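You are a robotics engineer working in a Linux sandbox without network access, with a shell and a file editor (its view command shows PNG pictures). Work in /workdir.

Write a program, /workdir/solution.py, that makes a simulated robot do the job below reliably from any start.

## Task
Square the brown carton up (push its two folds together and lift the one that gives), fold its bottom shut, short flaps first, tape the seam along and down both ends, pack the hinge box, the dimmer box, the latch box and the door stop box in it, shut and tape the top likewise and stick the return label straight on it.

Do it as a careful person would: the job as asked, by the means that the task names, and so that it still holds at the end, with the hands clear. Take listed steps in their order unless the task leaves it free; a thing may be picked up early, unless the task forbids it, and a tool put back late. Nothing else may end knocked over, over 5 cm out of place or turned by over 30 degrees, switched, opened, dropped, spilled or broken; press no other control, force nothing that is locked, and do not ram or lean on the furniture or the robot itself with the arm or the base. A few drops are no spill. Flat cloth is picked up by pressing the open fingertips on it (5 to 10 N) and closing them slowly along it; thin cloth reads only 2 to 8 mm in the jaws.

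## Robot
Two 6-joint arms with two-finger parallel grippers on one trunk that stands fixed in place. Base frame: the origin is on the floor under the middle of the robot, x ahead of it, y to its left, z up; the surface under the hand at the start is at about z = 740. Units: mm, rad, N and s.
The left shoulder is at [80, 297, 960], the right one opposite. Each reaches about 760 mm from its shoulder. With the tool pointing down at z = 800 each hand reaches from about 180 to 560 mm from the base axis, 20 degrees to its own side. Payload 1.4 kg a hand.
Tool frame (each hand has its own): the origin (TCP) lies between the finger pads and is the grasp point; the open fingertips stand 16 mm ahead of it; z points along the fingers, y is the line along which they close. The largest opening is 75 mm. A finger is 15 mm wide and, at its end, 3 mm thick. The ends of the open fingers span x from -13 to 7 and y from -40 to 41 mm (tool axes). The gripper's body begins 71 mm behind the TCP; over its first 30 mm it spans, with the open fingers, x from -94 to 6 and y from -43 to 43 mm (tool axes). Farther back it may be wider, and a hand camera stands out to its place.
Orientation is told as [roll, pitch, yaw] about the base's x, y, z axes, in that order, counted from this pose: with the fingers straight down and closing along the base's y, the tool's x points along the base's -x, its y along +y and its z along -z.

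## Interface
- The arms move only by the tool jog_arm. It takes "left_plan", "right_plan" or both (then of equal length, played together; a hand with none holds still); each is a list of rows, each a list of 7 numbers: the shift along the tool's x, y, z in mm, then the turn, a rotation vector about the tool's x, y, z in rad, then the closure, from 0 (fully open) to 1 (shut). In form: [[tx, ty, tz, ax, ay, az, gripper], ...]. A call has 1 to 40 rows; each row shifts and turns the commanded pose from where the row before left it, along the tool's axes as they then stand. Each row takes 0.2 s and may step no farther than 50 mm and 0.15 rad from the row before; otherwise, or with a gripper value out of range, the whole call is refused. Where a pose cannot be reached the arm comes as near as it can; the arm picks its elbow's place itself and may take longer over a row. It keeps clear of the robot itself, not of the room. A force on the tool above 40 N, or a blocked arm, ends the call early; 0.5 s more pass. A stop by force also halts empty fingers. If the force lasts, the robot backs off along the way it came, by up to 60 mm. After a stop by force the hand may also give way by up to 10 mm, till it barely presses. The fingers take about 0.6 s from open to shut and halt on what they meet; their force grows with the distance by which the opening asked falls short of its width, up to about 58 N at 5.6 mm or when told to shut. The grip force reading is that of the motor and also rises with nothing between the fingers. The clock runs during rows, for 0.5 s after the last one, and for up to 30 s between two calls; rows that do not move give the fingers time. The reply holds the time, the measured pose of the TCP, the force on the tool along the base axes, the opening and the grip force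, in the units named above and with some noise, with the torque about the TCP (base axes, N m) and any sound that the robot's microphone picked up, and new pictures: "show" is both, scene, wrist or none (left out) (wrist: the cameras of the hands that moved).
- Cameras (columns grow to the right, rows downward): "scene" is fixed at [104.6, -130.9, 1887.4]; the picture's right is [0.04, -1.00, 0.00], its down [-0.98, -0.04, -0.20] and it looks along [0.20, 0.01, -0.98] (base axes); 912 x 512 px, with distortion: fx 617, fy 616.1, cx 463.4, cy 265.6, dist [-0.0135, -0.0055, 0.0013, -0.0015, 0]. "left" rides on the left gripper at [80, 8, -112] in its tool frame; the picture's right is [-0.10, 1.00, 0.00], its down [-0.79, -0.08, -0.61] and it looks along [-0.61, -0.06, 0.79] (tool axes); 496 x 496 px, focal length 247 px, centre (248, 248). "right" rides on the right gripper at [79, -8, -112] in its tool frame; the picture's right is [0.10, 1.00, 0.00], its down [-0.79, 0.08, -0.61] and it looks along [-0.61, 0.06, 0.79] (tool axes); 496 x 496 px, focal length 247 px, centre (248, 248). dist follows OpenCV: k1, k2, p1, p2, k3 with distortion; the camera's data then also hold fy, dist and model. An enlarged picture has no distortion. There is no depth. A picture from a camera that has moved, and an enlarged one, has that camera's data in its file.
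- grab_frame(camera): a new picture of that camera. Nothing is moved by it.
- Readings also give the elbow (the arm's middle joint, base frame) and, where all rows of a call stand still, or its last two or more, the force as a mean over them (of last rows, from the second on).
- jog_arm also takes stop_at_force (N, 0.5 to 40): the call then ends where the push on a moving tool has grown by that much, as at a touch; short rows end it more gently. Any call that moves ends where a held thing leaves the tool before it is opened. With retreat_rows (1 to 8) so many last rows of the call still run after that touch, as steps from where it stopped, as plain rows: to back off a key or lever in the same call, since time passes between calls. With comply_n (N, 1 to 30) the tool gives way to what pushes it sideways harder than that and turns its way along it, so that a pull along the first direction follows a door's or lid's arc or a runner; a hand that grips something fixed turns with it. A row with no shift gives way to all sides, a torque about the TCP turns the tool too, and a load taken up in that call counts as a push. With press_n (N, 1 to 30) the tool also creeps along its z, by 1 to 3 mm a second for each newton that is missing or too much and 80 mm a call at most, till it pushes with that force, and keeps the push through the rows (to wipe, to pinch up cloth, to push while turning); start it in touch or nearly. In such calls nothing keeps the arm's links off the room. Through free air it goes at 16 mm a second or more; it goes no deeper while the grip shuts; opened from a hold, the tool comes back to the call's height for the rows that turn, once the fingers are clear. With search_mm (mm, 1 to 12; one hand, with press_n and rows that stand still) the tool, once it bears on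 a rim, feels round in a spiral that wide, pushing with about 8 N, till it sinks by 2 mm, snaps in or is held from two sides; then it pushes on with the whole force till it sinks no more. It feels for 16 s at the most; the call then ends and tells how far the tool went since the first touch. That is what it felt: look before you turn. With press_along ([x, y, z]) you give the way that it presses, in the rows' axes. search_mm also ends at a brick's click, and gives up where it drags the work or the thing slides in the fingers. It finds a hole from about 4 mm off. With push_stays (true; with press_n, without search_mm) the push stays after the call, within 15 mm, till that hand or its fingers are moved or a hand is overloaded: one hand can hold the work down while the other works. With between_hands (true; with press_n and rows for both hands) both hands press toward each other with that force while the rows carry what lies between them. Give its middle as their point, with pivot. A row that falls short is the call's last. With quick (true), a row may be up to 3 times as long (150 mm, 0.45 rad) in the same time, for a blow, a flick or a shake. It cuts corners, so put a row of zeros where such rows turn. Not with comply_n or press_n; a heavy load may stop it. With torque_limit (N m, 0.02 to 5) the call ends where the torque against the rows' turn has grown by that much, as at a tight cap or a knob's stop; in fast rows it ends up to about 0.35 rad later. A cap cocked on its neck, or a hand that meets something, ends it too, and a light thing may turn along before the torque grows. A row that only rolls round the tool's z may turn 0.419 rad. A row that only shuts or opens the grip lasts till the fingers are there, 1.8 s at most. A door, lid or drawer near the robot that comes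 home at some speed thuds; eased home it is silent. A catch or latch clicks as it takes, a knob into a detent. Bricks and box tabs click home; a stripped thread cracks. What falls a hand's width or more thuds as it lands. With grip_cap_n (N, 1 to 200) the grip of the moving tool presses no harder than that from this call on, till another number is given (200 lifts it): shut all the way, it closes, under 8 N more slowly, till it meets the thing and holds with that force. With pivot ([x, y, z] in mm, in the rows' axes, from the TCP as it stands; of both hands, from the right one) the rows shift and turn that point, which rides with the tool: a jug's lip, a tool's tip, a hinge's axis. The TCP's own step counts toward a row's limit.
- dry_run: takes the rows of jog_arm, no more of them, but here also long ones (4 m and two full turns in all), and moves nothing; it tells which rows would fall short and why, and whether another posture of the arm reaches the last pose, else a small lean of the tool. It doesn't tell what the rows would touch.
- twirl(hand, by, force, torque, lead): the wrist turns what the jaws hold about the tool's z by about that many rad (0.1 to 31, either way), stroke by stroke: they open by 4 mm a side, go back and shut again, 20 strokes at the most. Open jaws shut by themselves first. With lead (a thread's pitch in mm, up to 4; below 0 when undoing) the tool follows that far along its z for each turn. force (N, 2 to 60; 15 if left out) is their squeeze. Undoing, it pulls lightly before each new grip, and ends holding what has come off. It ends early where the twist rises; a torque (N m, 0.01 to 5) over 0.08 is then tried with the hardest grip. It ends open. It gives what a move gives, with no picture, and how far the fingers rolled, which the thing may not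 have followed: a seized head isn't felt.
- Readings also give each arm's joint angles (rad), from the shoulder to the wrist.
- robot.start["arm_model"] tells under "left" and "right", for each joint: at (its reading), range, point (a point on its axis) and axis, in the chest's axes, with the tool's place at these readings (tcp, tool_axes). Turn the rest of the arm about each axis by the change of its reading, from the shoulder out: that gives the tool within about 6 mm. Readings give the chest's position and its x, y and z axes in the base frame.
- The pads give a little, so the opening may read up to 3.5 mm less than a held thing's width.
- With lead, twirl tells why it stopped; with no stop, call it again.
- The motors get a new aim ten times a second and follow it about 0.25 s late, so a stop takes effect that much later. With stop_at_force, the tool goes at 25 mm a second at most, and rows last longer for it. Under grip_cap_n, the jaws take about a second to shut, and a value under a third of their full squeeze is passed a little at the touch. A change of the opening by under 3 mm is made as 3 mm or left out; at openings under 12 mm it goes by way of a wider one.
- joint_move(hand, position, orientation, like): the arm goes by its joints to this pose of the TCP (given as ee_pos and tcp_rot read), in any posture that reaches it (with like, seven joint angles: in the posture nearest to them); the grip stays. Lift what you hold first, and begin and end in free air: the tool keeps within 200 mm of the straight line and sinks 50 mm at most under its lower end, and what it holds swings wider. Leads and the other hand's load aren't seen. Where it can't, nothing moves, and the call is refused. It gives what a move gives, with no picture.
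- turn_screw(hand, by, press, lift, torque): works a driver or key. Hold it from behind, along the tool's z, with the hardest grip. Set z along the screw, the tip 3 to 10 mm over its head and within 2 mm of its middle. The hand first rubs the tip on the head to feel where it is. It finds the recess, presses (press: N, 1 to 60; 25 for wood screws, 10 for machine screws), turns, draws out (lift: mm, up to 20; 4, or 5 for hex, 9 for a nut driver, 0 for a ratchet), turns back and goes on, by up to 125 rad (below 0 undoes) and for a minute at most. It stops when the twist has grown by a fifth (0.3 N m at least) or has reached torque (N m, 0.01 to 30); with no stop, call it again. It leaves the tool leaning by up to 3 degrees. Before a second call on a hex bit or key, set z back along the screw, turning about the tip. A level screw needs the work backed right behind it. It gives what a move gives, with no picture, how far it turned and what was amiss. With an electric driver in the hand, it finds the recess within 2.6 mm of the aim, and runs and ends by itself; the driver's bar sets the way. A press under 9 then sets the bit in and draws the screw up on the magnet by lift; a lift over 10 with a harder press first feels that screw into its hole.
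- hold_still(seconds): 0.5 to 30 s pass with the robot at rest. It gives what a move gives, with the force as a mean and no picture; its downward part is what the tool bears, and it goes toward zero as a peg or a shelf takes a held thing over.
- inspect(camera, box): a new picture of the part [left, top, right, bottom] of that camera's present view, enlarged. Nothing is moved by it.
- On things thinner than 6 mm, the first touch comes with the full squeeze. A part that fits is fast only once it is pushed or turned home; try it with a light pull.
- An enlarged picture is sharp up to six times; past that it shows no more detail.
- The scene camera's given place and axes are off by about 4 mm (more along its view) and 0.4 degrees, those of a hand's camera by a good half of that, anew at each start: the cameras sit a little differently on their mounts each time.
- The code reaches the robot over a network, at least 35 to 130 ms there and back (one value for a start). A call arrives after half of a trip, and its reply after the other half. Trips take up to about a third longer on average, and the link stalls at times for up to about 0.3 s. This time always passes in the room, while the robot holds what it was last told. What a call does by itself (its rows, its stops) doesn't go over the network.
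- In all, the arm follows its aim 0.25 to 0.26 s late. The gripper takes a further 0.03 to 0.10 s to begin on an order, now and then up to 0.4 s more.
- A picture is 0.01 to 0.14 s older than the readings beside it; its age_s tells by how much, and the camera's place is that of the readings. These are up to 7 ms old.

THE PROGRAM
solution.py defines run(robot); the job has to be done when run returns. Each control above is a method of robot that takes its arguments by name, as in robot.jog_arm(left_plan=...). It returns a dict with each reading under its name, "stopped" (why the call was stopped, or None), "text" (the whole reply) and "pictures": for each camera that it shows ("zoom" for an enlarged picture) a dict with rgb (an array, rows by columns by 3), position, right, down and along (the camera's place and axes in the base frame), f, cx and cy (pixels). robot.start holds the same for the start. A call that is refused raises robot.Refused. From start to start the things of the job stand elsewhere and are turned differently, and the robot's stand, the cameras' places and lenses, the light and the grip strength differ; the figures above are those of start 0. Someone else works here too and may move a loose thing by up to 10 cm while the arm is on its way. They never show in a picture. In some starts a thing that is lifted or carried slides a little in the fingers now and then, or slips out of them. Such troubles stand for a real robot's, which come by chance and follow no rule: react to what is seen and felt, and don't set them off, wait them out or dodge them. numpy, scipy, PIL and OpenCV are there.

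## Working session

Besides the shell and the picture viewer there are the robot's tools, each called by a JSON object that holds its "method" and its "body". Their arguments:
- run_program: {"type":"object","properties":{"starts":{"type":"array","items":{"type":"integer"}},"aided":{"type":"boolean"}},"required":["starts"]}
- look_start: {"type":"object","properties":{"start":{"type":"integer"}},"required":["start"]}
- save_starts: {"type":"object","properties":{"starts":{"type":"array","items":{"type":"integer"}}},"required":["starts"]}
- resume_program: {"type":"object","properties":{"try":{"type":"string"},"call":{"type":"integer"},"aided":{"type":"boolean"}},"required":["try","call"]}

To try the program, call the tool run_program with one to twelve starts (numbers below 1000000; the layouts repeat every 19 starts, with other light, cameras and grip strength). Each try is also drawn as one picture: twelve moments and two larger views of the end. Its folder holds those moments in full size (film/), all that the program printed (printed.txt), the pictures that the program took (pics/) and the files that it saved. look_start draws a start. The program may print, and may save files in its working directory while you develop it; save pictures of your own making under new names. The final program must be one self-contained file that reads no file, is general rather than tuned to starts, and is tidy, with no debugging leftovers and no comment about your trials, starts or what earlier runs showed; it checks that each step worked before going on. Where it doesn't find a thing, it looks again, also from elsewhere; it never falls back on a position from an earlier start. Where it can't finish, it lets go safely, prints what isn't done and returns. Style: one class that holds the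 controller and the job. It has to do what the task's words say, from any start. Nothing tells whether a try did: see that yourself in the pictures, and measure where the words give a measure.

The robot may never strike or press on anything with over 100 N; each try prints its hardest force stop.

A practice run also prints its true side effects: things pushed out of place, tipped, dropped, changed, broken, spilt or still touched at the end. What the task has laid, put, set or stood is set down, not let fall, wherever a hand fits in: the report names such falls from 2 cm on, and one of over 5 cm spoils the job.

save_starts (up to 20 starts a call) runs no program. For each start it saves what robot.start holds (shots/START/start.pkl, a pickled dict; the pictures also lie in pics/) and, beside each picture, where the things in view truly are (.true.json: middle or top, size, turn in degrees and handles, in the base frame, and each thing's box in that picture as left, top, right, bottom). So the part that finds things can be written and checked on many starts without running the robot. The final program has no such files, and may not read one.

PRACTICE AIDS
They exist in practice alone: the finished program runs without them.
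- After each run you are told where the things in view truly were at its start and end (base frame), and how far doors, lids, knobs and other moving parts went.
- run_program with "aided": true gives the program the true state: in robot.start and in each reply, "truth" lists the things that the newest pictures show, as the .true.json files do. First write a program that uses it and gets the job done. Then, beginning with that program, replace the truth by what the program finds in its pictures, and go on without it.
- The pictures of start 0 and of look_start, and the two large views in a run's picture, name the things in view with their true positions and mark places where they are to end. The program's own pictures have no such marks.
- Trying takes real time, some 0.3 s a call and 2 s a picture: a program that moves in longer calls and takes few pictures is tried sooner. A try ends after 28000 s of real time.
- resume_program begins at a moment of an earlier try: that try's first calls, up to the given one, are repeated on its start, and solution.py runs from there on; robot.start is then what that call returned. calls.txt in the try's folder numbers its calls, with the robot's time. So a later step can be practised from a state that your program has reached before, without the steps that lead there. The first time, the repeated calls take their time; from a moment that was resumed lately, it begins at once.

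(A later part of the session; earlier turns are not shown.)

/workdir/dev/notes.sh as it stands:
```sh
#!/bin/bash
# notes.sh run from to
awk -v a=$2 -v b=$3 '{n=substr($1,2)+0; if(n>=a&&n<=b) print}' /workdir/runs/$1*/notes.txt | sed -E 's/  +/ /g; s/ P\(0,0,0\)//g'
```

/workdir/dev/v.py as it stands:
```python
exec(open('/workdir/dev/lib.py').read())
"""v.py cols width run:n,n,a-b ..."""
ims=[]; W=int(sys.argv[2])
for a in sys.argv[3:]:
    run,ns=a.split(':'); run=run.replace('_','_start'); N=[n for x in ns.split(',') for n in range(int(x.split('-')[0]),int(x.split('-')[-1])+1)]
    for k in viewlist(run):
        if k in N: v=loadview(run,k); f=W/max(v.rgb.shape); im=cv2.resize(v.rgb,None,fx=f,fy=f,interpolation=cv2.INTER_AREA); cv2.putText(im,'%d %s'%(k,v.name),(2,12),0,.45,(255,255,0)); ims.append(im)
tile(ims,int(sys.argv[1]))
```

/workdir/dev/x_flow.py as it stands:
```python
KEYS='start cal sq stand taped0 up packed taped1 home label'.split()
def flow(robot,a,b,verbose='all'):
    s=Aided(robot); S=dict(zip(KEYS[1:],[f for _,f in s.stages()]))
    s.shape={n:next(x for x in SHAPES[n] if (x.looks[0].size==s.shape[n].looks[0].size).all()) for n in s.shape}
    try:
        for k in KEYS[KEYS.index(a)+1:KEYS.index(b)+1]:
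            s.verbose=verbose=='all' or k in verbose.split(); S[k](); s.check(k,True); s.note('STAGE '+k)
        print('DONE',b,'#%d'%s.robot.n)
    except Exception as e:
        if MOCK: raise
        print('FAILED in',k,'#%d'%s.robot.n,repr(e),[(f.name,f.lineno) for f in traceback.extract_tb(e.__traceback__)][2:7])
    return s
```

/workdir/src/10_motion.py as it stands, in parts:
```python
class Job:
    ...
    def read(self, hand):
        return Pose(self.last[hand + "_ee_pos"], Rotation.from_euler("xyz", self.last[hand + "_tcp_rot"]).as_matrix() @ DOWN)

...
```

View /tmp/m.png

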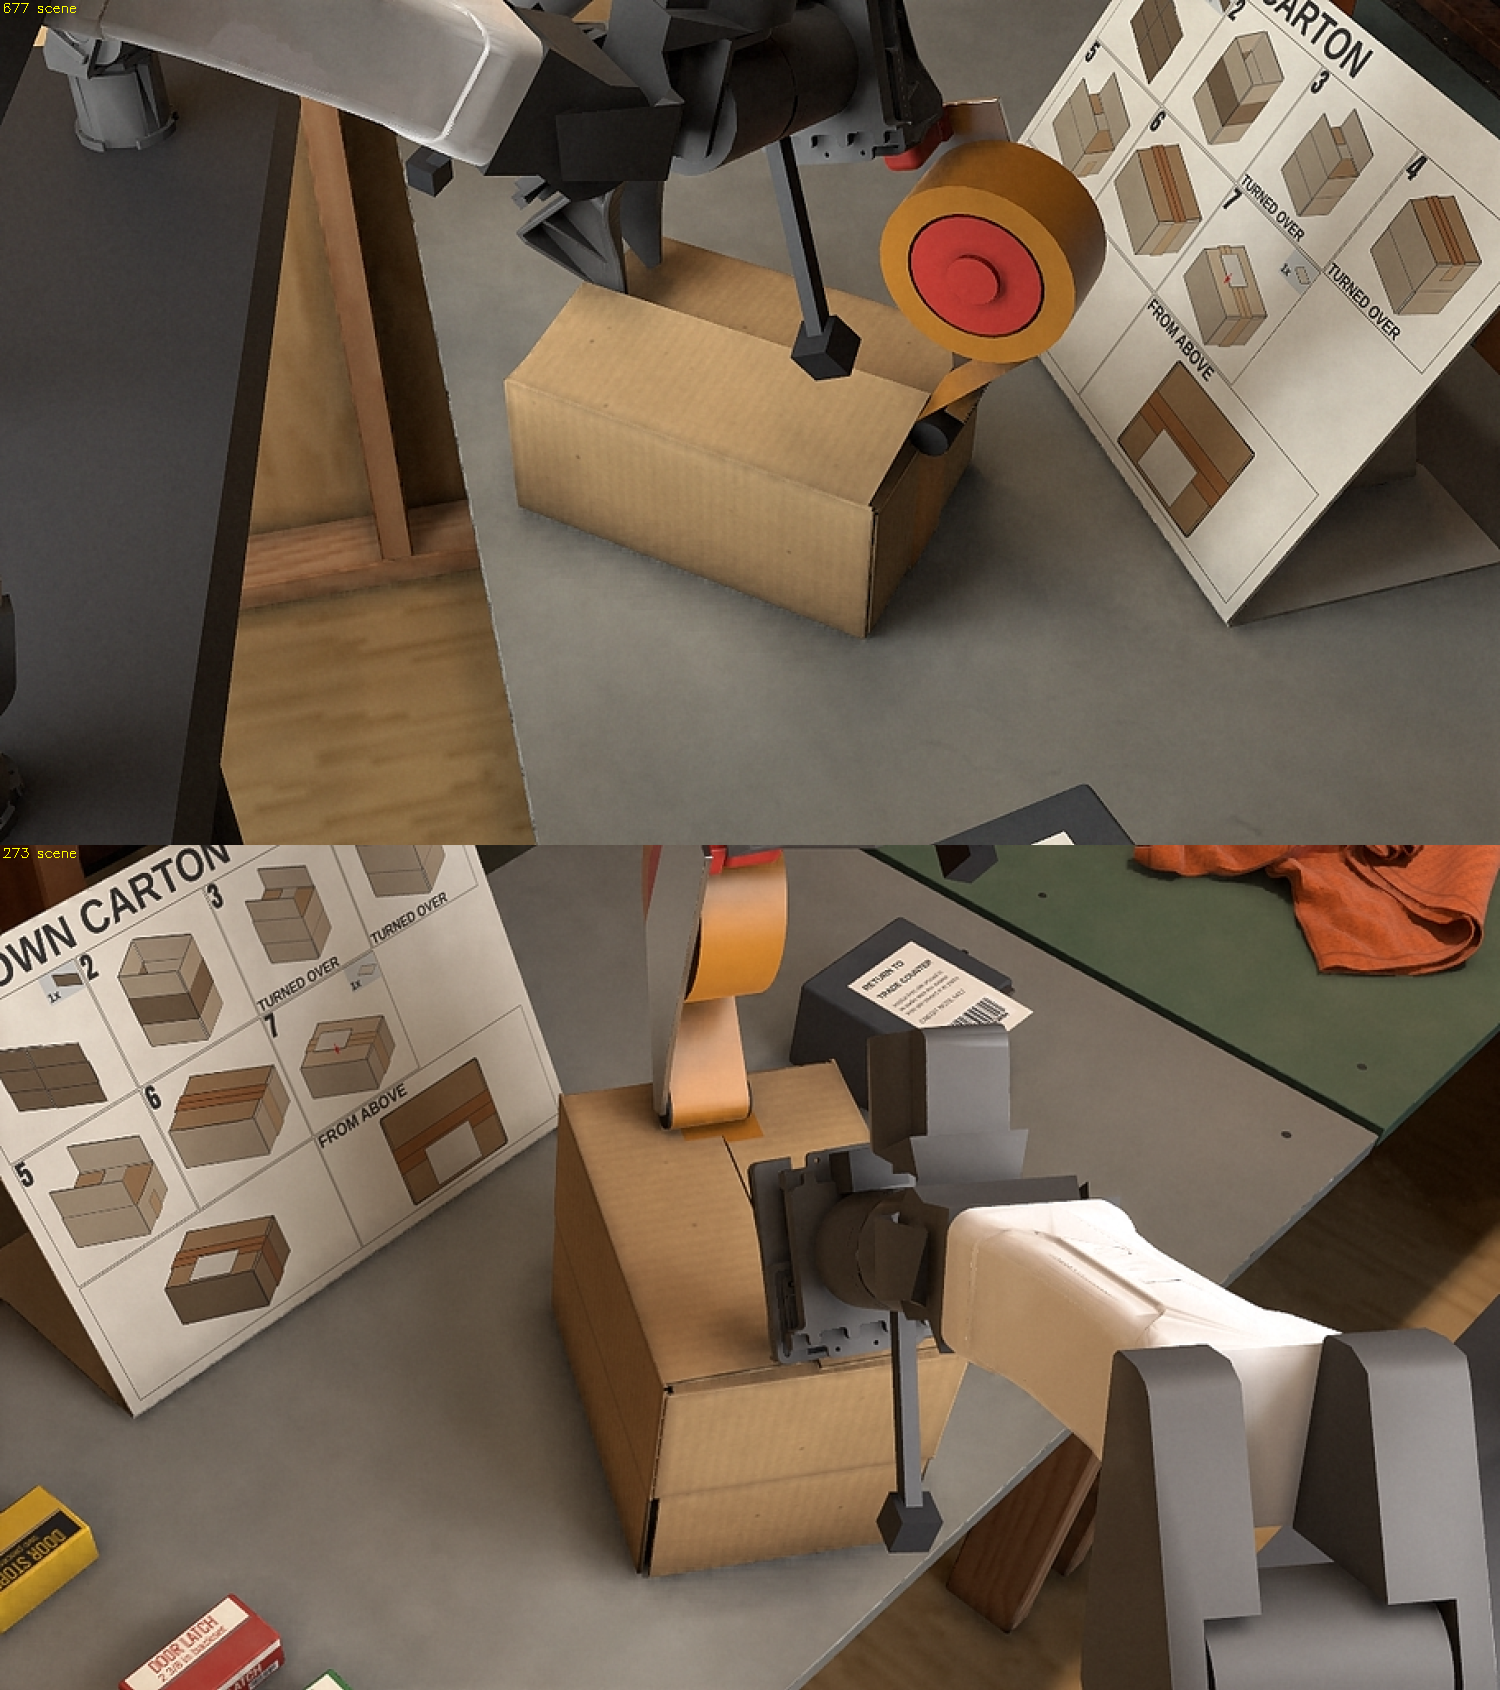

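```bash
cd /workdir && dev/notes.sh 081_start9 610 652; for r in runs/08[01]_start*; do grep -H " pin " $r/notes.txt | cut -c6-100| sed 's/notes.txt//; s/|r.*//' ; done | paste - - ; ls runs/081_start17/n*.png; python3 - <<'E'
import cv2,numpy as np
a=[cv2.imread(f'/workdir/runs/081_start{s}') for s in ('9/n633.png','17/n212.png')]
print([x.shape for x in a]); w=1400
cv2.imwrite('/tmp/m.png',np.vstack([cv2.resize(x,(w,x.shape[0]*w//x.shape[1])) for x in a]))
E
```

```text
#610 far 42 |l e(-3,-9,-2) P(-3,-4,-6) w3 |r e(-5,-3,2) P(2,3,-4) w3
#611 far 46 |l e(-2,-6,-1) P(-2,-3,-7) w20 |r e(-4,-3,2) P(2,3,-4) w3
#612 far 52 |l e(0,-3,1) P(-1,-2,-7) w28 |r e(-4,-2,2) P(2,3,-4) w3
#613 far 60 |l e(5,4,3) P(0,-1,-8) w37 |r e(-4,-2,2) P(3,3,-4) w3
#614 far 70 |l e(2,2,0) P(0,-1,-8) w37 |r e(-4,-3,2) P(3,3,-4) w3
#615 far 80 |l e(2,4,-3) P(0,0,-8) w36 |r e(-4,-3,2) P(2,3,-4) w3
#616 far 90 |l e(3,6,4) P(0,1,-8) w36 |r e(-4,-3,2) P(2,2,-4) w3
#617 far 91 |l e(3,5,4) P(1,0,-9) w36 |r e(-4,-2,2) P(3,3,-4) w3
#618 far 92 |l e(3,5,6) P(2,-2,-11) w0 |r e(-3,-4,3) P(3,3,-4) w3
#620 near 0 |l e(0,-2,0) P(-1,-2,-20) w0 |r e(-1,-2,2) P(2,2,-1) w36
#621 near 8 |l e(-6,-6,0) P(-2,-2,-20) w0 |r e(-1,-2,1) P(2,4,-3) w36
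#622 near 16 |l e(-8,-7,0) P(-2,-2,-20) w0 |r e(-2,-4,1) P(3,5,-4) w36
#623 near 26 |l e(-8,-7,-1) P(-1,-2,-20) w0 |r e(1,0,-2) P(3,6,-6) w36
#624 near 38 |l e(-5,-5,0) P(0,-1,-20) w0 |r e(3,1,-5) P(3,6,-7) w36
#625 near 50 |l e(0,0,1) P(1,0,-20) w0 |r e(2,-1,-5) P(2,4,-7) w36
#626 near 64 |l e(6,7,0) P(2,1,-20) w0 |r e(1,-3,-4) P(1,3,-7) w36
#627 near 78 |l e(10,11,0) P(2,1,-20) w0 |r e(0,-5,-4) P(0,2,-7) w36
#628 near 90 |l e(9,10,0) P(1,1,-20) w0 |r e(-1,-6,3) P(0,2,-7) w36
#629 near 90 |l e(9,9,0) P(0,0,-20) w0 |r e(-1,-6,4) P(0,3,-8) w36
#633 pin |l e(6,12,0) P(0,0,-18) w43 |r e(-2,-6,0) w36 Btf=82 fbf=90 ftf=90 lbf=89 ltf=90 lw=87 rtf=90 (513,72,792) -35.0
#638 search gun 0 [ 406. -261.2 59.3] 61.2 |l e(6,12,0) P(0,0,-18) w43 |r e(-2,-1,-1) w55
#648 held [-1. -0.5 -0.9 -0.4 -2.4 -0.1] 60.1 |l e(6,12,0) P(0,0,-18) w43 |r e(-6,-2,-5) w22
#650 carton 0 [445.3 -6.8 56.5 90.1] 70.7 |l e(6,12,0) P(0,0,-18) w43 |r e(-6,-2,-5) w22
#650 carton #650 (445,-7,56) sq90 sc70 err(-16,14,1,-2) (90,90,90,82) (90,90,90,90)
#651 roll -149.5 6 [ -10.4 -140. -8. ] |l e(2,2,1) P(0,0,-18) w43 |r e(-14,-3,-14) w22
#652 roll -140.5 6 [ -3.6 -140.7 5.6] |l e(1,1,1) P(0,0,-18) w43 |r e(-2,-3,0) P(0,0,1) w22
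080_start10/:#217 pin |l e(-3,5,-3) P(0,0,-18) w44 	080_start10/:#597 pin |l e(-2,6,-2) P(0,0,-18) w44 
080_start13/:#264 pin |l e(-1,5,-3) P(0,0,-18) w44 	080_start13/:#670 pin |l e(0,8,-3) P(0,0,-18) w44 
080_start16/:#225 pin |l e(-2,5,-1) P(0,0,-18) w44 	080_start16/:#612 pin |l e(-3,7,-1) P(0,0,-18) w44 
080_start5/:#217 pin |l e(0,4,-1) P(0,0,-18) w44 	080_start9/:#220 pin |l e(-3,2,-1) P(0,0,-18) w44 
081_start1/:#219 pin |l e(3,6,-1) P(0,0,-18) w44 	081_start1/:#625 pin |l e(0,6,-1) P(0,0,-18) w44 
081_start15/:#219 pin |l e(-3,-1,-1) P(0,0,-18) w44 	081_start15/:#317 pin |l e(-74,56,-81) P(0,0,-18) w44 
081_start16/:#220 pin |l e(0,7,0) P(0,0,-18) w44 	081_start16/:#614 pin |l e(1,8,0) P(0,0,-18) w44 
081_start17/:#294 pin |l e(6,6,0) P(0,0,-18) w44 	081_start2/:#218 pin |l e(-2,4,-4) P(0,0,-18) w44 
081_start2/:#615 pin |l e(-3,15,-4) P(0,0,-18) w44 	081_start3/:#262 pin |l e(-9,0,-4) P(0,0,-18) w44 
081_start3/:#676 pin |l e(-3,6,-3) P(0,0,-18) w44 	081_start4/:#218 pin |l e(-2,3,-4) P(0,0,-18) w44 
081_start4/:#634 pin |l e(-4,7,-5) P(0,0,-18) w44 	081_start5/:#219 pin |l e(7,2,2) P(0,0,-18) w44 
081_start5/:#679 pin |l e(-1,6,0) P(0,0,-18) w44 	081_start7/:#219 pin |l e(-1,2,-1) P(0,0,-18) w44 
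081_start7/:#621 pin |l e(-2,4,1) P(0,0,-18) w44 	081_start9/:#215 pin |l e(1,-5,1) P(0,0,-18) w44 
081_start9/:#633 pin |l e(6,12,0) P(0,0,-18) w43 	081_start9/:#735 pin |l e(4,1,0) P(0,0,-18) w44 
runs/081_start17/n023.png
runs/081_start17/n093.png
runs/081_start17/n136.png
runs/081_start17/n192.png
runs/081_start17/n212.png
runs/081_start17/n233.png
runs/081_start17/n261.png
runs/081_start17/n294.png
runs/081_start17/n349.png
runs/081_start17/n363.png
[(514, 912, 3), (514, 912, 3)]
```

View /tmp/m.png

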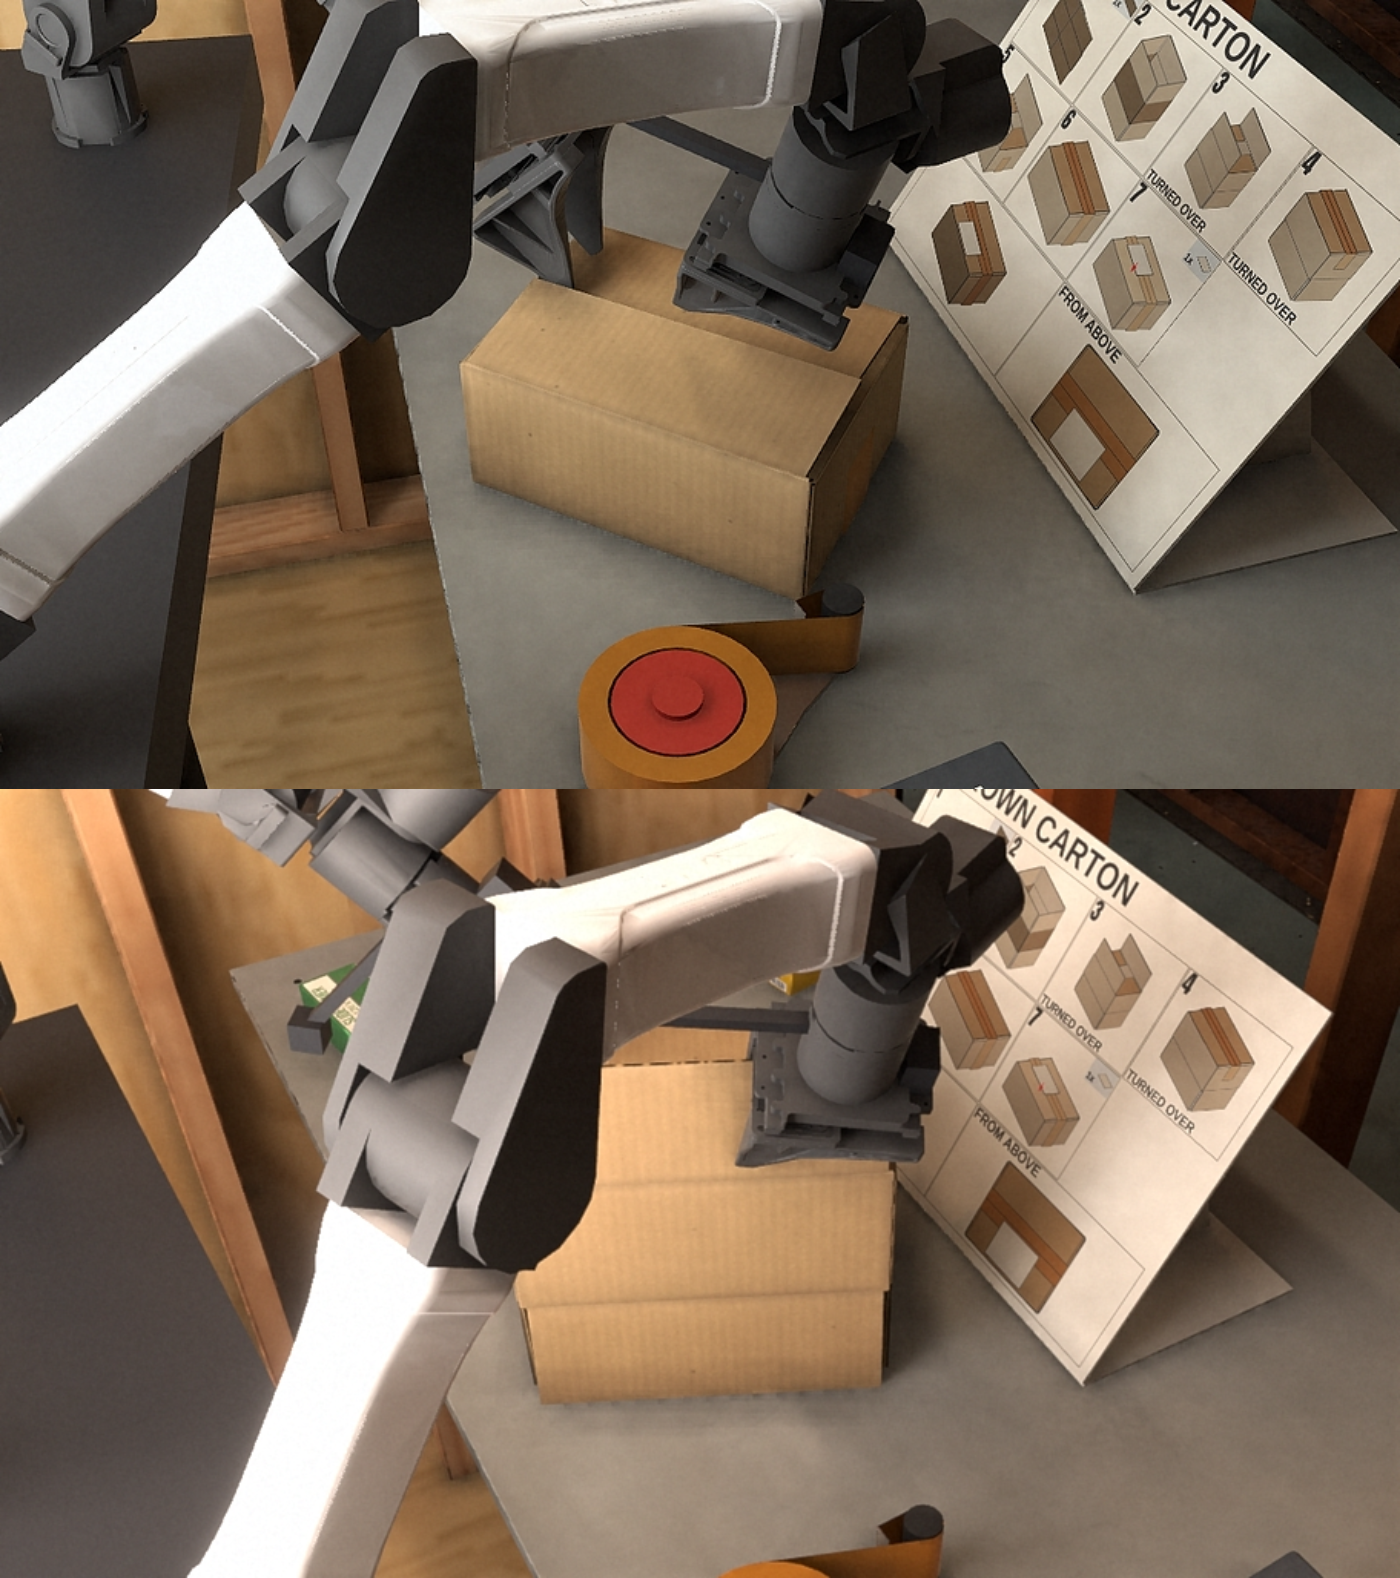

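```bash
cd /workdir && cat dev/harness.py dev/b.py; sed -n 1,200p dev/x_aided.py; ls runs/081_start17/ck_* | tr '\n' ' ' | sed 's/runs.081_start17.//g'; sed -n 203,206p runs/081_start17/calls.txt | cut -c1-300
```

```text
import contextlib,json,pickle,base64,zlib,time,traceback
from PIL import Image
np.set_printoptions(precision=1,suppress=True,linewidth=200)
MOCK=False
class Counter:
    def __init__(s,robot,n): s.__dict__.update(r=robot,n=n,start=robot.start,Refused=robot.Refused,truth=robot.start.get('truth'),log=open('log.txt','w'))
    def __getattr__(s,k):
        f=getattr(s.r,k)
        def g(**kw):
            r=f(**kw); s.n+=1
            if r.get('truth'): s.truth=r['truth']
            s.log.write('#%d %s %s | %s\n'%(s.n,k,{a:(len(b) if a.endswith('plan') else b) for a,b in kw.items()},r['text'].replace('\n',' ')[:1500])); s.log.flush()
            if r.get('stopped'): print('  [%d] STOP'%s.n,r['stopped'][:90])
            if 'out of reach' in r['text']: print('  [%d] SHORT'%s.n,r['text'].split('out of reach')[1][:140])
            return r
        return g
def P(*a): print(*[np.round(v,1) if isinstance(v,(float,np.floating)) else v for v in a])
def I(v): return '('+','.join('%d'%round(x) for x in v)+')'
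class Dev(Job):
    def __init__(s,robot):
        s.views=0
        if STATE:
            d=pickle.loads(zlib.decompress(base64.b64decode(STATE)))
            s.__dict__.update(dec(d)); s.robot=Counter(robot,s.ncall); s.last=dict(s.last,**{k:v for k,v in robot.start.items() if k.startswith(('left_','right_','time'))})
            if 'goal' not in s.__dict__: s.goal={h:s.corrected(h,s.sent[h]) for h in HANDS}; s.load={h:None for h in HANDS}
            if 'things' not in s.__dict__: s.things={}; s.carton=None; s.held={h:None for h in HANDS}
            if 'scene' not in s.__dict__: s.scene=s.scene0; s.lens={h:View(h,dict(rgb=np.zeros((496,496,3)),right=(1,0,0),down=(0,1,0),along=(0,0,1),position=(0,0,0),f=247,cx=248,cy=248)) for h in HANDS}
            if 'extra' not in s.__dict__: s.extra={h:np.zeros(3) for h in HANDS}; s.point={h:vec(0,0,16) for h in HANDS}
        else: Job.__init__(s,Counter(robot,0))
    def check(s,name,quiet=False):
        s.ncall=s.robot.n; d={k:v for k,v in s.__dict__.items() if k not in('robot','seen')}
        d['last']={k:v for k,v in s.last.items() if k not in('pictures','truth')}
        pickle.dump(enc(d),open('ck_%s.pk'%name,'wb'))
        if not quiet: print('CK',name,'call',s.robot.n,'t=%.0f'%s.last['time'])
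    def look(s,camera,box=None):
        v=Job.look(s,camera,box); v.call=s.robot.n; v.arms={h:(s.at(h),s.width(h)) for h in HANDS}
        pickle.dump(enc({k:x for k,x in v.__dict__.items() if k!='rgb'}),open('v%03d.pk'%s.robot.n,'wb')); cv2.imwrite('v%03d.png'%s.robot.n,v.rgb[...,::-1])
        pickle.dump(s.robot.truth,open('t%03d.pk'%s.robot.n,'wb')); v.truth=s.robot.truth
        return v
    def snap(s,name,cam='scene',at=None,r=260):
        box=None
        if at is not None:
            v=s.scene if cam=='scene' else s.look(cam); u=v.project(vec(at)); k=r*v.f[0]/norm(vec(at)-v.pose.p); h=vec(k*v.size[0]/v.size[1],k); h=h/max(1,(2*h/v.size).max())
            u=np.clip(u,h,v.size-h); box=[*(u-h),*(u+h)]
        v=s.look(cam,box); Image.fromarray(v.rgb).save(name+'.png'); return v
    def note(s,*a):
        s.noted=a
        with open('notes.txt','a') as f, contextlib.redirect_stdout(f):
            s.rep('#%d '%s.robot.n+' '.join(str(np.round(v,1) if not isinstance(v,str) else v) for v in a),end='')
            if (getattr(s,'verbose',0) or a[0].startswith(('TROUBLE','STAGE','pin','turned','away'))) and a[0] not in('search','carton','held','tint') and s.carton: s.snap('n%03d'%s.robot.n,at=s.carton.pose.p); s.ang()
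            else: print()
    def choose(s,hand,make,options,blocks,*a,**k):
        t=time.time(); options=list(options); least=k.pop('least',0); o=Job.choose(s,hand,make,options,blocks,*a,least=-999,**k); kk={x:y for x,y in k.items() if x!='what'}; r=s.rate(hand,make(*o),blocks,*a,**kk)
        if r<k.get('enough',15)-3 or MOCK: print('#' if r>=least else '!!',hand,k.get('what'),[round(float(v)) if np.isscalar(v) and not isinstance(v,str) else '.' for v in o],'%.0f (%.1fs)'%(r,time.time()-t))
        if r<least and not MOCK: raise Failed('no room for %s'%k.get('what'))
        return o
    def need(s,*a):
        if not a[0]: s.note('TROUBLE '+a[1]); print('  [%d] %s'%(s.robot.n,a[1]) if not MOCK else '!! '+a[1] if 'room' in a[1] or 'free' in a[1] else '#')
        if not MOCK: Job.need(*a)
    def T(s): return {t['name'].replace('brown carton ',''):t for t in s.robot.truth or []}
    def ang(s,tag=''):
        T=s.T(); c=T.get('brown carton',{})
        print('  ',tag,' '.join('%s=%d'%(''.join(w[0] for w in k.replace('back','B').split()),t['now']) for k,t in sorted(T.items()) if 'now' in t and abs(t['now'])>2 and k not in('back wall',) and not(k=='right wall' and 'left wall' in T)),I(c.get('centre',[])),c.get('yaw'))
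    def rep(s,tag='',hs=HANDS,end='\n'):
        o='%s'%tag
        for h in hs:
            a,c=s.at(h),s.aim(h); o+=' |%s e%s P%s w%.0f'%(h[0],I(a(s.point[h])-c(s.point[h])),I(c.push[:3]),s.width(h))
        print(o,end=end)
    def play(s,plans,**o):
        for h,pl in plans.items():
            m=min(s.room(h,p) for p,g in pl)
            if m<0: print('  !! room',h,round(m,1),'call',s.robot.n+1)
            if m<-8 and not MOCK: raise Failed('out of reach')
        r=Job.play(s,plans,**o)
        with open('k.txt','a') as f:
            for h in plans: f.write(json.dumps([s.robot.n,h,list(inverse(h,s.sent[h])[0]),list(inverse(h,s.read(h))[0]),s.last[h+'_force'],s.last[h+'_ft_torque']])+'\n')
        return r
def enc(o):
    if isinstance(o,Pose): return ('POSE',o.p,o.R,o.push)
    if isinstance(o,(Block,Carton,Shape)): return ('OBJ',type(o).__name__,enc(o.__dict__))
    if isinstance(o,View): return ('VIEW',enc({k:v for k,v in o.__dict__.items() if k not in('rgb','maps','grid','depth','arm_depth')}))
    if isinstance(o,dict): return {k:enc(v) for k,v in o.items()}
    if isinstance(o,(list,tuple)): return type(o)(enc(v) for v in o)
    return o
def dec(o):
    if isinstance(o,tuple) and o and isinstance(o[0],str) and o[0]=='OBJ':
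        v=object.__new__(globals()[o[1]]); v.__dict__.update(dec(o[2])); return v
    if isinstance(o,tuple) and o and isinstance(o[0],str) and o[0]=='POSE': return Pose(*o[1:])
    if isinstance(o,tuple) and o and isinstance(o[0],str) and o[0]=='VIEW':
        v=View.__new__(View); v.__dict__.update(dec(o[1])); return v
    if isinstance(o,dict): return {k:dec(v) for k,v in o.items()}
    if isinstance(o,(list,tuple)): return type(o)(dec(v) for v in o)
    return o
#!/usr/bin/env python3
"""b.py exp.py [checkpoint.pk]  -> /workdir/solution.py (dev build)"""
import sys,glob,base64,zlib,ast,pickle
src=''.join(open(f).read() for f in sorted(glob.glob('/workdir/src/[0-8]*.py')))
st=base64.b64encode(zlib.compress(open(sys.argv[2],'rb').read())).decode() if len(sys.argv)>2 else ''
out=src+open('/workdir/dev/harness.py').read()+open('/workdir/dev/x_common.py').read()+open('/workdir/dev/x_aided.py').read()+open('/workdir/dev/x_flow.py').read()+'STATE=%r\n'%st+open(sys.argv[1]).read()
ast.parse(out); open('/workdir/solution.py','w').write(out)
if st: print('resume at call',pickle.load(open(sys.argv[2],'rb'))['ncall'])
if st and '-n' not in sys.argv:
    import subprocess; sys.stdout.flush(); subprocess.run(['python3','/workdir/dev/mock.py']+sys.argv[2:])
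class Aided(Dev):
    flipped=property(lambda s:s.carton.lower.min()>80)
    def look(s,*a):
        v=Dev.look(s,*a); s.seen={**getattr(s,'seen',{}),**{t['name'].replace('brown carton ',''):t for t in v.truth or []}}; return v
    def play(s,*a,**k): s.seen={}; return Dev.play(s,*a,**k)
    def true_carton(s,T):
        c=s.carton; K={'left':0,'right':1,'back':3 if s.flipped else 2,'front':2 if s.flipped else 3}; T=dict(T); up,lo=c.upper.copy(),c.lower.copy(); sq=c.square
        if 'brown carton' in T: T['front wall']=T['brown carton']
        for n,t in T.items():
            w=n.split()
            if n in('left wall','right wall','back wall'): sq=t['now'] if (w[0]!='back')!=s.flipped else 180-t['now']
            if w[-1]=='flap': (up if (w[1]=='bottom')!=s.flipped else lo)[K[w[0]]]=t['now']
        def res(x):
            m=Carton(spot_at(*x),c.height,sq,up,lo); r=[(x[2]-c.spot.yaw())*.01]
            for n,t in T.items():
                w=n.split()
                if w[-1]=='wall': r+=list(m.wall(K[w[0]])[0].p-t['centre'])
                if w[-1]=='flap': r+=list(m.flap(K[w[0]],1 if (w[1]=='bottom')!=s.flipped else -1)(0,0,42.5)-t['centre'])
            return r
        o=least_squares(res,[*c.spot.p[:2],c.spot.yaw()]); return Carton(spot_at(*o.x),c.height,sq,up,lo),np.abs(o.fun).max()
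    def find_carton(s,*a,**k):
        if MOCK: return 0
        s.check('c%03d'%s.robot.n,True)
        try: return Job.find_carton(s,*a,**k)
        finally:
            e=s.carton; o=' carton #%d %s sq%d sc%d'%(s.robot.n,I([*e.spot.p[:2],e.spot.yaw()]),e.square,s.noted[-1])
            if s.seen:
                c,bad=s.true_carton(s.seen); d=c.spot.inv()@e.spot; o+=' err%s %s %s%s'%(I([*d.p[:2],d.yaw(),e.square-c.square]),I(c.upper),I(c.lower),' BAD%d'%bad if bad>5 else '')
                if bad>5 or c.spot.off(e.spot,100)>26: print(o)
            open('notes.txt','a').write('#%d'%s.robot.n+o+'\n')
    def find(s,n):
        if MOCK: return 0
        d=Job.find(s,n)
        if d>8: P(' ',n,'moved',d,'#%d'%s.robot.n)
        return d
    def search(s,n,views,*a):
        if MOCK: return True
        r=Job.search(s,n,views,*a); T={t['name'].replace('brown carton ',''):t for v in views for t in v.truth or []}; sc=s.noted[-1]; t=None
        if n=='gun' and 'red tape gun' in T: t=gun_frame(T)@Gun.LYING.inv()
        if n in BOXES and n in T: t=Pose(T[n]['centre'],rz(T[n]['yaw']))
        e=r and t and np.r_[(s.spots[n].p-t.p)[:2],wrap(s.spots[n].yaw()-t.yaw(),180)]
        if not r or sc<38 or (t and abs(e).max()>28): print('  search #%d'%s.robot.n,n,r,'sc%d'%sc,I(e) if r and t else '')
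        return r
    def taped(s): return Job.taped(s) if not MOCK else (Job.taped(s),s.carton.upper.min()>85)[1]
    def labelled(s):
        s.nlab=getattr(s,'nlab',0)+1; return Job.labelled(s) if not MOCK else s.nlab>1
    def span(s): return Job.span(s) if not MOCK else -10*s.robot.n
    def find_all(s,views): Job.find_all(s,views); s.check('found',True)
    def plan_spots(s): Job.plan_spots(s); s.note('spots',*[I([*p.p[:2],p.yaw()]) for p in (s.fold_spot,s.tape_spot,s.pack_spots[0])])
    def still_holds(s,h): return s.carried[h] if MOCK else Job.still_holds(s,h)
    def find_held(s,h):
        if MOCK: return
        s.check('g%03d'%s.robot.n,True)
        try: Job.find_held(s,h)
        finally:
            if abs(s.noted[1]).max()>9 or s.noted[2]<40: P('  held #%d'%s.robot.n,s.carried[h],*s.noted[1:])
ck_c026.pk ck_c031.pk ck_c058.pk ck_c063.pk ck_c090.pk ck_c118.pk ck_c122.pk ck_c133.pk ck_c139.pk ck_c219.pk ck_c239.pk ck_c267.pk ck_c310.pk ck_cal.pk ck_found.pk ck_g104.pk ck_g307.pk ck_g355.pk ck_sq.pk ck_stand.pk 203 306.6 s jog_arm
204 307.7 s jog_arm
205 308.5 s jog_arm
206 309.3 s jog_arm
```

```bash
cd /workdir && python3 - <<'E'
import json,numpy as np
np.set_printoptions(precision=1,suppress=True,linewidth=200)
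for run,a,b in (('081_start17',202,212),('081_start9',618,629),('081_start7',204,212),('081_start1',611,617)):
    print(run); q0=None
    for l in open(f'runs/{run}/k.txt'):
        n,h,qs,qr,f,t=json.loads(l)
        if a<=n<=b and h=='left':
            qs,qr=np.degrees(qs),np.degrees(qr)
            if n==a+1: q0=qr; print('   q',qr)
            print(n,'lag',qs-qr,'moved',qr-q0 if q0 is not None else '','F',f)
E
grep -n STIFFNESS src/00*
```

```text
081_start17
202 lag [ 0.6  3.6  2.   4.6 -0.4  0. ] moved  F [-0.7, 1.4, 13.7]
   q [ 34.7   2.3 120.9  13.   83.1   7.6]
203 lag [ 0.2  5.7  4.7 15.3  1.8 -0.5] moved [0. 0. 0. 0. 0. 0.] F [-0.3, 1.3, 20.7]
204 lag [ 0.4  5.4  4.9 15.9 -0.3 -0.3] moved [-0.1 -0.3  0.4 -0.6 -0.5 -0. ] F [1.1, 0.2, 19.7]
205 lag [ 0.2  5.6  4.4 16.1  1.5 -0.4] moved [ 0.3 -0.5  0.9 -0.7 -2.9  0.2] F [-0.6, 0.0, 18.0]
206 lag [ 0.2  5.5  4.7 15.4  2.  -0.6] moved [ 0.1 -0.4  0.6 -0.5 -2.9  0.2] F [-1.8, -0.1, 16.6]
207 lag [ 0.2  5.4  4.4 15.7  1.  -0.4] moved [ 0.1 -0.3  0.8 -0.9 -1.6 -0.1] F [-0.4, 2.2, 17.8]
208 lag [ 0.3  5.3  4.6 15.5  0.7 -0.5] moved [-0.3 -0.2  0.6 -0.8 -0.3 -0.2] F [-0.2, 1.9, 17.9]
209 lag [ 0.4  5.3  4.6 15.7  0.2 -0.3] moved [-0.6 -0.2  0.6 -1.1  0.8 -0.6] F [0.2, 1.2, 16.7]
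210 lag [ 0.2  5.2  4.6 15.9  0.1 -0.4] moved [-0.5 -0.1  0.7 -1.1  1.2 -0.5] F [-0.4, 1.0, 17.8]
211 lag [ 0.3  5.2  4.6 15.9  0.4 -0.3] moved [-0.7 -0.1  0.6 -1.   1.2 -0.6] F [-1.4, 0.7, 17.3]
212 lag [ 0.3  5.2  4.6 16.   0.4 -0.3] moved [-0.7 -0.1  0.7 -1.1  1.2 -0.7] F [0.5, -0.2, 17.3]
081_start9
618 lag [ 0.6  4.2  1.8  5.3  0.1 -0.1] moved  F [-6.8, 5.0, 16.0]
   q [ 30.3   9.8 133.9  -8.9  82.1   0.3]
619 lag [ 0.3  5.8  4.2 13.9  2.2 -0.4] moved [0. 0. 0. 0. 0. 0.] F [-1.6, 0.7, 21.5]
620 lag [ 0.4  5.2  4.6 15.7  0.6 -0.3] moved [-0.1 -0.7  1.2 -1.9 -0.9 -0. ] F [0.7, 0.7, 18.9]
621 lag [ 0.7  5.5  4.3 16.4  2.4 -0. ] moved [-0.3 -1.   1.6 -2.1 -3.3 -0.2] F [-0.1, -0.4, 18.9]
622 lag [ 0.7  5.5  4.3 15.8  3.1 -0.4] moved [-0.3 -1.   1.5 -1.7 -3.8  0.2] F [-0.9, -0.4, 17.5]
623 lag [ 0.5  5.2  4.5 14.9  3.5 -0.5] moved [-0.3 -0.7  1.2 -1.2 -3.8  0.1] F [-1.4, 0.1, 19.3]
624 lag [ 0.2  5.5  4.1 14.8  4.  -0.9] moved [-0.4 -1.1  1.5 -1.7 -2.9  0.2] F [0.2, 0.2, 18.0]
625 lag [ 0.   5.4  4.3 14.3  4.2 -0.6] moved [-0.6 -1.   1.2 -1.6 -1.6 -0.5] F [-2.8, -1.7, 17.7]
626 lag [ 0.3  5.4  4.2 14.8  3.6 -0.6] moved [-1.2 -1.   1.3 -2.   0.1 -0.7] F [-0.6, -0.6, 18.5]
627 lag [ 0.4  5.4  4.1 15.   2.4 -0.4] moved [-1.4 -1.   1.4 -2.3  1.5 -1. ] F [-1.0, 0.4, 17.9]
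628 lag [ 0.4  5.4  4.1 15.2  1.8 -0. ] moved [-1.1 -1.   1.4 -2.5  1.4 -1.2] F [0.7, -0.9, 18.2]
629 lag [ 0.7  5.3  4.5 15.1  0.6  0.3] moved [-1.1 -0.9  1.1 -2.1  1.2 -1.2] F [0.9, 1.8, 18.0]
081_start7
204 lag [ 0.5  3.9  2.1  3.7 -0.6  0. ] moved  F [-5.2, 5.9, 12.4]
   q [ 34.9   2.7 119.6  13.   84.1   7.3]
205 lag [ 0.   5.9  5.1 14.2  2.1 -0.8] moved [0. 0. 0. 0. 0. 0.] F [-0.3, 1.2, 18.4]
206 lag [ 0.5  5.6  5.1 15.6 -0.1 -0.3] moved [ 0.1 -0.9  1.2 -1.5 -0.1 -0. ] F [2.2, 0.5, 18.2]
207 lag [ 0.7  5.6  5.1 15.6 -0.8 -0.2] moved [ 0.1 -0.9  1.2 -1.5 -0.1  0. ] F [0.5, 2.4, 17.6]
208 lag [ 1.1  5.7  5.  15.9 -1.3  0.2] moved [-0.2 -1.1  1.3 -1.7 -0.1 -0.2] F [4.4, 2.4, 19.0]
209 lag [ 1.4  5.6  4.9 16.  -2.2  0.4] moved [-0.2 -1.   1.4 -1.8 -0.  -0.2] F [2.2, 3.3, 16.8]
210 lag [ 1.3  5.5  5.  16.  -2.1  0.3] moved [-0.2 -0.9  1.3 -1.7  0.1 -0.2] F [2.6, 2.3, 19.2]
211 lag [ 1.   5.4  5.  16.  -1.8  0.2] moved [-0.  -0.7  1.3 -1.7  0.4 -0.2] F [1.5, 4.2, 18.5]
212 lag [ 0.8  5.5  4.9 16.1 -0.9  0. ] moved [-0.1 -0.8  1.4 -1.8  0.3 -0.3] F [1.6, 1.6, 17.2]
081_start1
611 lag [ 0.3  5.8  3.9 14.9  0.8 -0.2] moved  F [-1.0, 2.4, 19.6]
   q [ 30.6  11.4 132.3  -2.4  82.7   8.4]
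612 lag [ 0.3  5.2  4.5 15.8 -0.4 -0.2] moved [0. 0. 0. 0. 0. 0.] F [3.8, -0.9, 17.4]
613 lag [ 0.6  5.4  4.  16.7 -0.8 -0.1] moved [-0.1 -0.2  0.5 -0.8 -0.4  0. ] F [2.1, 0.6, 18.5]
614 lag [ 0.8  5.4  4.2 16.4 -1.4  0.1] moved [-0.1 -0.2  0.3 -0.5 -0.4 -0.1] F [4.2, 2.8, 17.1]
615 lag [ 1.   5.3  4.2 16.5 -1.7  0.2] moved [-0.1 -0.1  0.4 -0.5 -0.5 -0. ] F [3.5, 1.8, 17.5]
616 lag [ 0.8  5.2  4.4 16.2 -1.3  0.2] moved [-0.1  0.   0.2 -0.3 -0.5 -0.1] F [1.6, 1.6, 17.3]
617 lag [ 0.6  5.4  4.2 16.5 -0.3 -0. ] moved [-0.2 -0.2  0.3 -0.6 -0.6 -0.1] F [4.3, 0.9, 16.4]
18:STIFFNESS = np.array([80.0, 80.0, 80.0, 10.5, 10.5, 10.0])  # N m / rad
```

```bash
cd /workdir && cat > dev/near2.py <<'E'
import json,re,glob,sys,numpy as np
for r in sys.argv[1:]:
  for run in sorted(glob.glob(f'runs/{r}_start*')):
    try: K={(k[0],k[1]):k for k in map(json.loads,open(run+'/k.txt'))}; N=open(run+'/notes.txt').read()
    except Exception: continue
    o=''
    for n,a,e in re.findall(r'#(\d+) near (\d+) \|l e\(([^)]*)\)',N):
        if a=='0': o+='\n'+run[5:]+' #'+n
        f=K[int(n),'left'][4]; e=[int(x) for x in e.split(',')]
        if a not in('0','16','50','78'): o+=' %s:%+d/%+.0fN'%(a,e[0]*.55+e[1]*.83,f[0]*.55+f[1]*.83)
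    print(o,end='')
E
python3 dev/near2.py 078 080 081
```

```text
078_start11 #226 8:+1/+1N 26:+3/+2N 38:+3/+4N 64:+1/+3N 90:+0/+3N 90:+0/+1N
078_start11 #612 8:-1/+1N 26:-1/-0N 38:+0/-1N 64:+0/-0N 90:+2/-2N 90:+1/-1N
078_start12 #229 8:+1/+2N 26:+1/+3N 38:+2/+3N 64:+1/+1N 90:+0/+1N 90:+0/+2N
078_start12 #664 8:+0/+1N 26:+0/+0N 38:+0/+2N 64:+1/+1N 90:+1/-0N 90:+1/+1N
078_start9 #205 8:-5/-2N 26:-1/-0N 38:+0/-0N 64:+5/-0N 90:+5/+2N 90:+5/+3N 64:-4/+1N 90:-1/-2N 90:-1/-2N
080_start10 #204 8:+0/+1N 26:+3/+3N 38:+3/+2N 64:+3/+2N 90:+0/+0N 90:+0/+0N
080_start10 #584 8:+0/+1N 26:+0/+1N 38:+0/+1N 64:+0/-0N 90:+1/-1N 90:+0/+1N
080_start13 #251 8:+2/+1N 26:+4/+2N 38:+4/+3N 64:+2/+1N 90:+2/+1N 90:+1/+3N
080_start13 #657 8:+0/+1N 26:+0/+2N 38:+0/+0N 64:+0/+1N 90:+1/-0N 90:+0/+2N
080_start15 #208 8:-1/+2N 26:+4/+2N 38:+4/+3N 64:+15/+5N
080_start16 #212 8:+2/+3N 26:+3/+4N 38:+4/+5N 64:+3/+1N 90:+1/+1N 90:+1/+3N
080_start16 #599 8:-1/+1N 26:-1/+1N 38:+0/+1N 64:+0/+1N 90:+1/-1N 90:+0/-0N
080_start17 #207 8:+0/-0N 26:+3/+2N 38:+7/+4N 64:+16/+4N
080_start2 #206 8:+0/+1N 26:+2/+3N 38:+3/+2N 64:+13/+5N
080_start5 #204 8:+2/+2N 26:+2/+4N 38:+2/+3N 64:+3/+2N 90:+3/+3N 90:+2/+2N
080_start9 #207 8:+1/+4N 26:+3/+4N 38:+3/+3N 64:+1/+3N 90:+0/+1N 90:+0/+1N
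081_start1 #206 8:+0/+3N 26:+0/+4N 38:+0/+4N 64:+1/+2N 90:+2/+1N 90:+2/+1N
081_start1 #612 8:+0/+2N 26:-1/+3N 38:-1/+2N 64:+0/+0N 90:+2/-0N 90:+1/+0N
081_start15 #206 8:-3/+4N 26:+0/+1N 38:+0/+2N 64:+0/+1N 90:+0/-2N 90:+0/-1N 64:-6/+1N 90:+0/-1N 90:+0/+0N
081_start16 #207 8:+0/+2N 26:+1/+5N 38:+1/+3N 64:+2/+1N 90:+4/-0N 90:+3/+2N
081_start16 #601 8:+0/+2N 26:-1/+3N 38:-1/+3N 64:+0/-0N 90:+2/+0N 90:+0/+0N
081_start17 #204 8:-11/-0N 26:-5/+2N 38:+1/+1N 64:+7/+1N 90:+9/+0N 38:-5/+0N
081_start17 #261
081_start17 #281 8:+0/-0N 26:+4/+4N 38:+8/+2N 64:+9/+5N 90:+6/+2N 90:+6/+5N
081_start2 #205 8:+0/+2N 26:+0/+3N 38:+1/+4N 64:+1/+3N 90:+2/+1N 90:+1/+1N
081_start2 #602 8:+0/+3N 26:+0/+2N 38:+0/+3N 64:+0/+2N 90:+2/-0N 90:+2/+0N
081_start3 #249 8:-1/+2N 26:+0/+3N 38:+0/+3N 64:-8/-2N 90:-6/-4N 90:-5/-2N
081_start3 #663 8:-1/+0N 26:-2/+2N 38:-2/+2N 64:+0/+0N 90:+2/-1N 90:+2/-1N
081_start4 #205 8:-1/+1N 26:+0/+6N 38:+0/+3N 64:+0/+3N 90:+1/-1N 90:+0/+0N
081_start4 #621 8:-1/+3N 26:-1/+2N 38:-1/+2N 64:+0/+1N 90:+1/+0N 90:+1/-1N
081_start5 #206 8:+0/+3N 26:+2/+4N 38:+3/+3N 64:+2/+3N 90:+3/+1N 90:+3/+2N
081_start5 #666 8:-2/+1N 26:-2/+2N 38:-2/+0N 64:+0/+0N 90:+1/-2N 90:+1/-2N
081_start7 #206 8:-1/+2N 26:+1/+4N 38:+1/+3N 64:+2/+2N 90:+4/+1N 90:+3/+2N
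081_start7 #608 8:-1/+3N 26:-2/+2N 38:-2/+2N 64:+0/-0N 90:+2/-2N 90:+2/-0N
081_start9 #202 8:+0/+2N 26:-4/+1N 38:-1/+3N 64:-2/+0N 90:+6/-1N 90:+5/+1N
081_start9 #620 8:-8/-0N 26:-10/-1N 38:-6/+0N 64:+9/-1N 90:+13/-0N 90:+12/+2N 26:-4/+2N 38:-4/+2N 64:-1/-0N 90:+0/-2N 90:+0/-3N
```

```bash
cd /workdir && sed -n '/^class Pose/,/^def tip_at/p' src/00*; grep -n "pushing(" src/*.py | grep -v "^src/45\|^src/50\|^src/70\|^src/60" | cut -c1-220; dev/notes.sh 081_start16 752 764; grep -E "^#76[23]" runs/081_start16/log.txt | cut -c1-700; python3 dev/v.py 3 600 081_16:756-764
```

```text
class Pose:
    """A rigid placement: origin p and axes R. As a hand's goal it may hold a push (force, and torque about p)."""

    def __init__(self, p=(0, 0, 0), R=np.eye(3), push=np.zeros(6)):
        self.p, self.R, self.push = vec(p), vec(R), push

    def __call__(self, *points):
        return vec(*points) @ self.R.T + self.p

    def __matmul__(self, other):
        return Pose(self(other.p), self.R @ other.R)

    def __add__(self, shift):
        return Pose(self.p + vec(shift), self.R, self.push)

    def __sub__(self, shift):
        return self + -vec(shift)

    def inv(self):
        return Pose(-self.R.T @ self.p, self.R.T)

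    def ahead(self, mm):
        return Pose(self(0, 0, mm), self.R)

    def pushing(self, force, point=None):
        lever = np.zeros(3) if point is None else (vec(point) - self.p) / 1000
        return Pose(self.p, self.R, np.r_[force, np.cross(lever, force)])

    def toward(self, other, t):
        return Pose(self.p + t * (other.p - self.p), self.R @ rot(t * log(self.R.T @ other.R)),
                    self.push + t * (other.push - self.push))

    def yaw(self):
        return heading(self.R[:, 0])

    def off(self, other, length):
        """How far a thing of some half length lies from another placement."""
        return max(norm(self(x, 0, 0) - other(x, 0, 0)) for x in (-length, length))


def tip_at(point, R):
src/00_geometry.py:116:    def pushing(self, force, point=None):
src/10_motion.py:49:            push = push + pose.pushing((0, 0, weight), pose(middle)).push
src/10_motion.py:55:        J = vec([pose.pushing(f, point).push for f in np.eye(3)]) @ jacobian(hand, inverse(hand, pose)[0])
src/10_motion.py:162:        pushed = {h: Pose(g.p, g.R, g.push + g.pushing(self.extra[h], g(self.point[h])).push) for h, g in goals.items()}
src/30_squaring.py:19:        return Pose(point - R @ self.point[hand], R).pushing(spot.R @ vec(force), point)
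src/40_turning.py:51:            return Pose(touch - R @ self.point[hand], R).pushing(axle.R @ vec(0, -side * force, weight / 2), touch)
#754 labelled [0. 0. 0.] -48.5 |l e(1,-1,3) w75 |r e(2,-1,-2) w75
#754 label 56 32 [-80 50 0] [ 5.2 5.5 15. ] |l e(1,-1,3) w75 |r e(2,-1,-2) w75
#758 search label 0 [ 307.7 -448.3 -25.9] 84.9 |l e(1,-1,3) w75 |r e(8,1,0) w38
#763 TROUBLE a hand met too much resistance |l e(0,0,0) w75 |r e(0,0,0) w0 Btf=90 fbf=90 ftf=90 ltf=90 lw=87 rtf=90 (451,62,792) 6.0
#762 jog_arm {'right_plan': 2} | time: 968.5 left_ee_pos: [349.9, 246.0, 1026.5] left_tcp_rot: [0.073, -0.789, -1.244] left_force: [0.3, -1.5, -0.5] left_ft_torque: [0.04, -0.03, 0.02] left_grip_width: 74.8 left_grasp_force: 0.1 left_joint angles: [-0.096, -0.162, 0.0, 1.878, 1.107, 0.833, -1.185] left_elbow: [36.9, 297.9, 1220.9] right_ee_pos: [274.8, -429.0, 836.1] right_tcp_rot: [-0.663, 0.007, 1.138] right_force: [-0.4, -0.2, -1.3] right_ft_torque: [0.01, -0.03, -0.01] right_grip_width: 38.1 right_grasp_force: 0.1 right_joint angles: [-0.312, -0.356, 0.0, 2.972, -0.134, 1.651, -1.48] right_elbow: [-9.0, -277.9, 1207.0] right joints allow a turn about the tool's z of: [3.491, -0.524] ches
#763 jog_arm {'right_plan': 4, 'grip_cap_n': 200} | time: 969.8 left_ee_pos: [350.2, 246.0, 1026.5] left_tcp_rot: [0.075, -0.791, -1.244] left_force: [0.4, 0.8, 1.1] left_mean force: [-0.26, -0.57, -0.76] left_ft_torque: [-0.01, 0.01, 0.01] left_grip_width: 74.8 left_grasp_force: 0.1 left_joint angles: [-0.096, -0.162, 0.0, 1.878, 1.105, 0.833, -1.185] left_elbow: [36.9, 297.9, 1220.9] right_ee_pos: [281.9, -434.0, 857.3] right_tcp_rot: [-0.74, 0.045, 1.124] right_force: [-18.6, 11.1, 19.4] right_mean force: [-9.7, 6.08, 8.72] right_ft_torque: [0.49, 0.03, 0.43] right_grip_width: 0.2 right_grasp_force: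 51.0 right_joint angles: [-0.281, -0.433, 0.0, 2.965, -0.12, 1.714, -1.478] right_elbow: [
```

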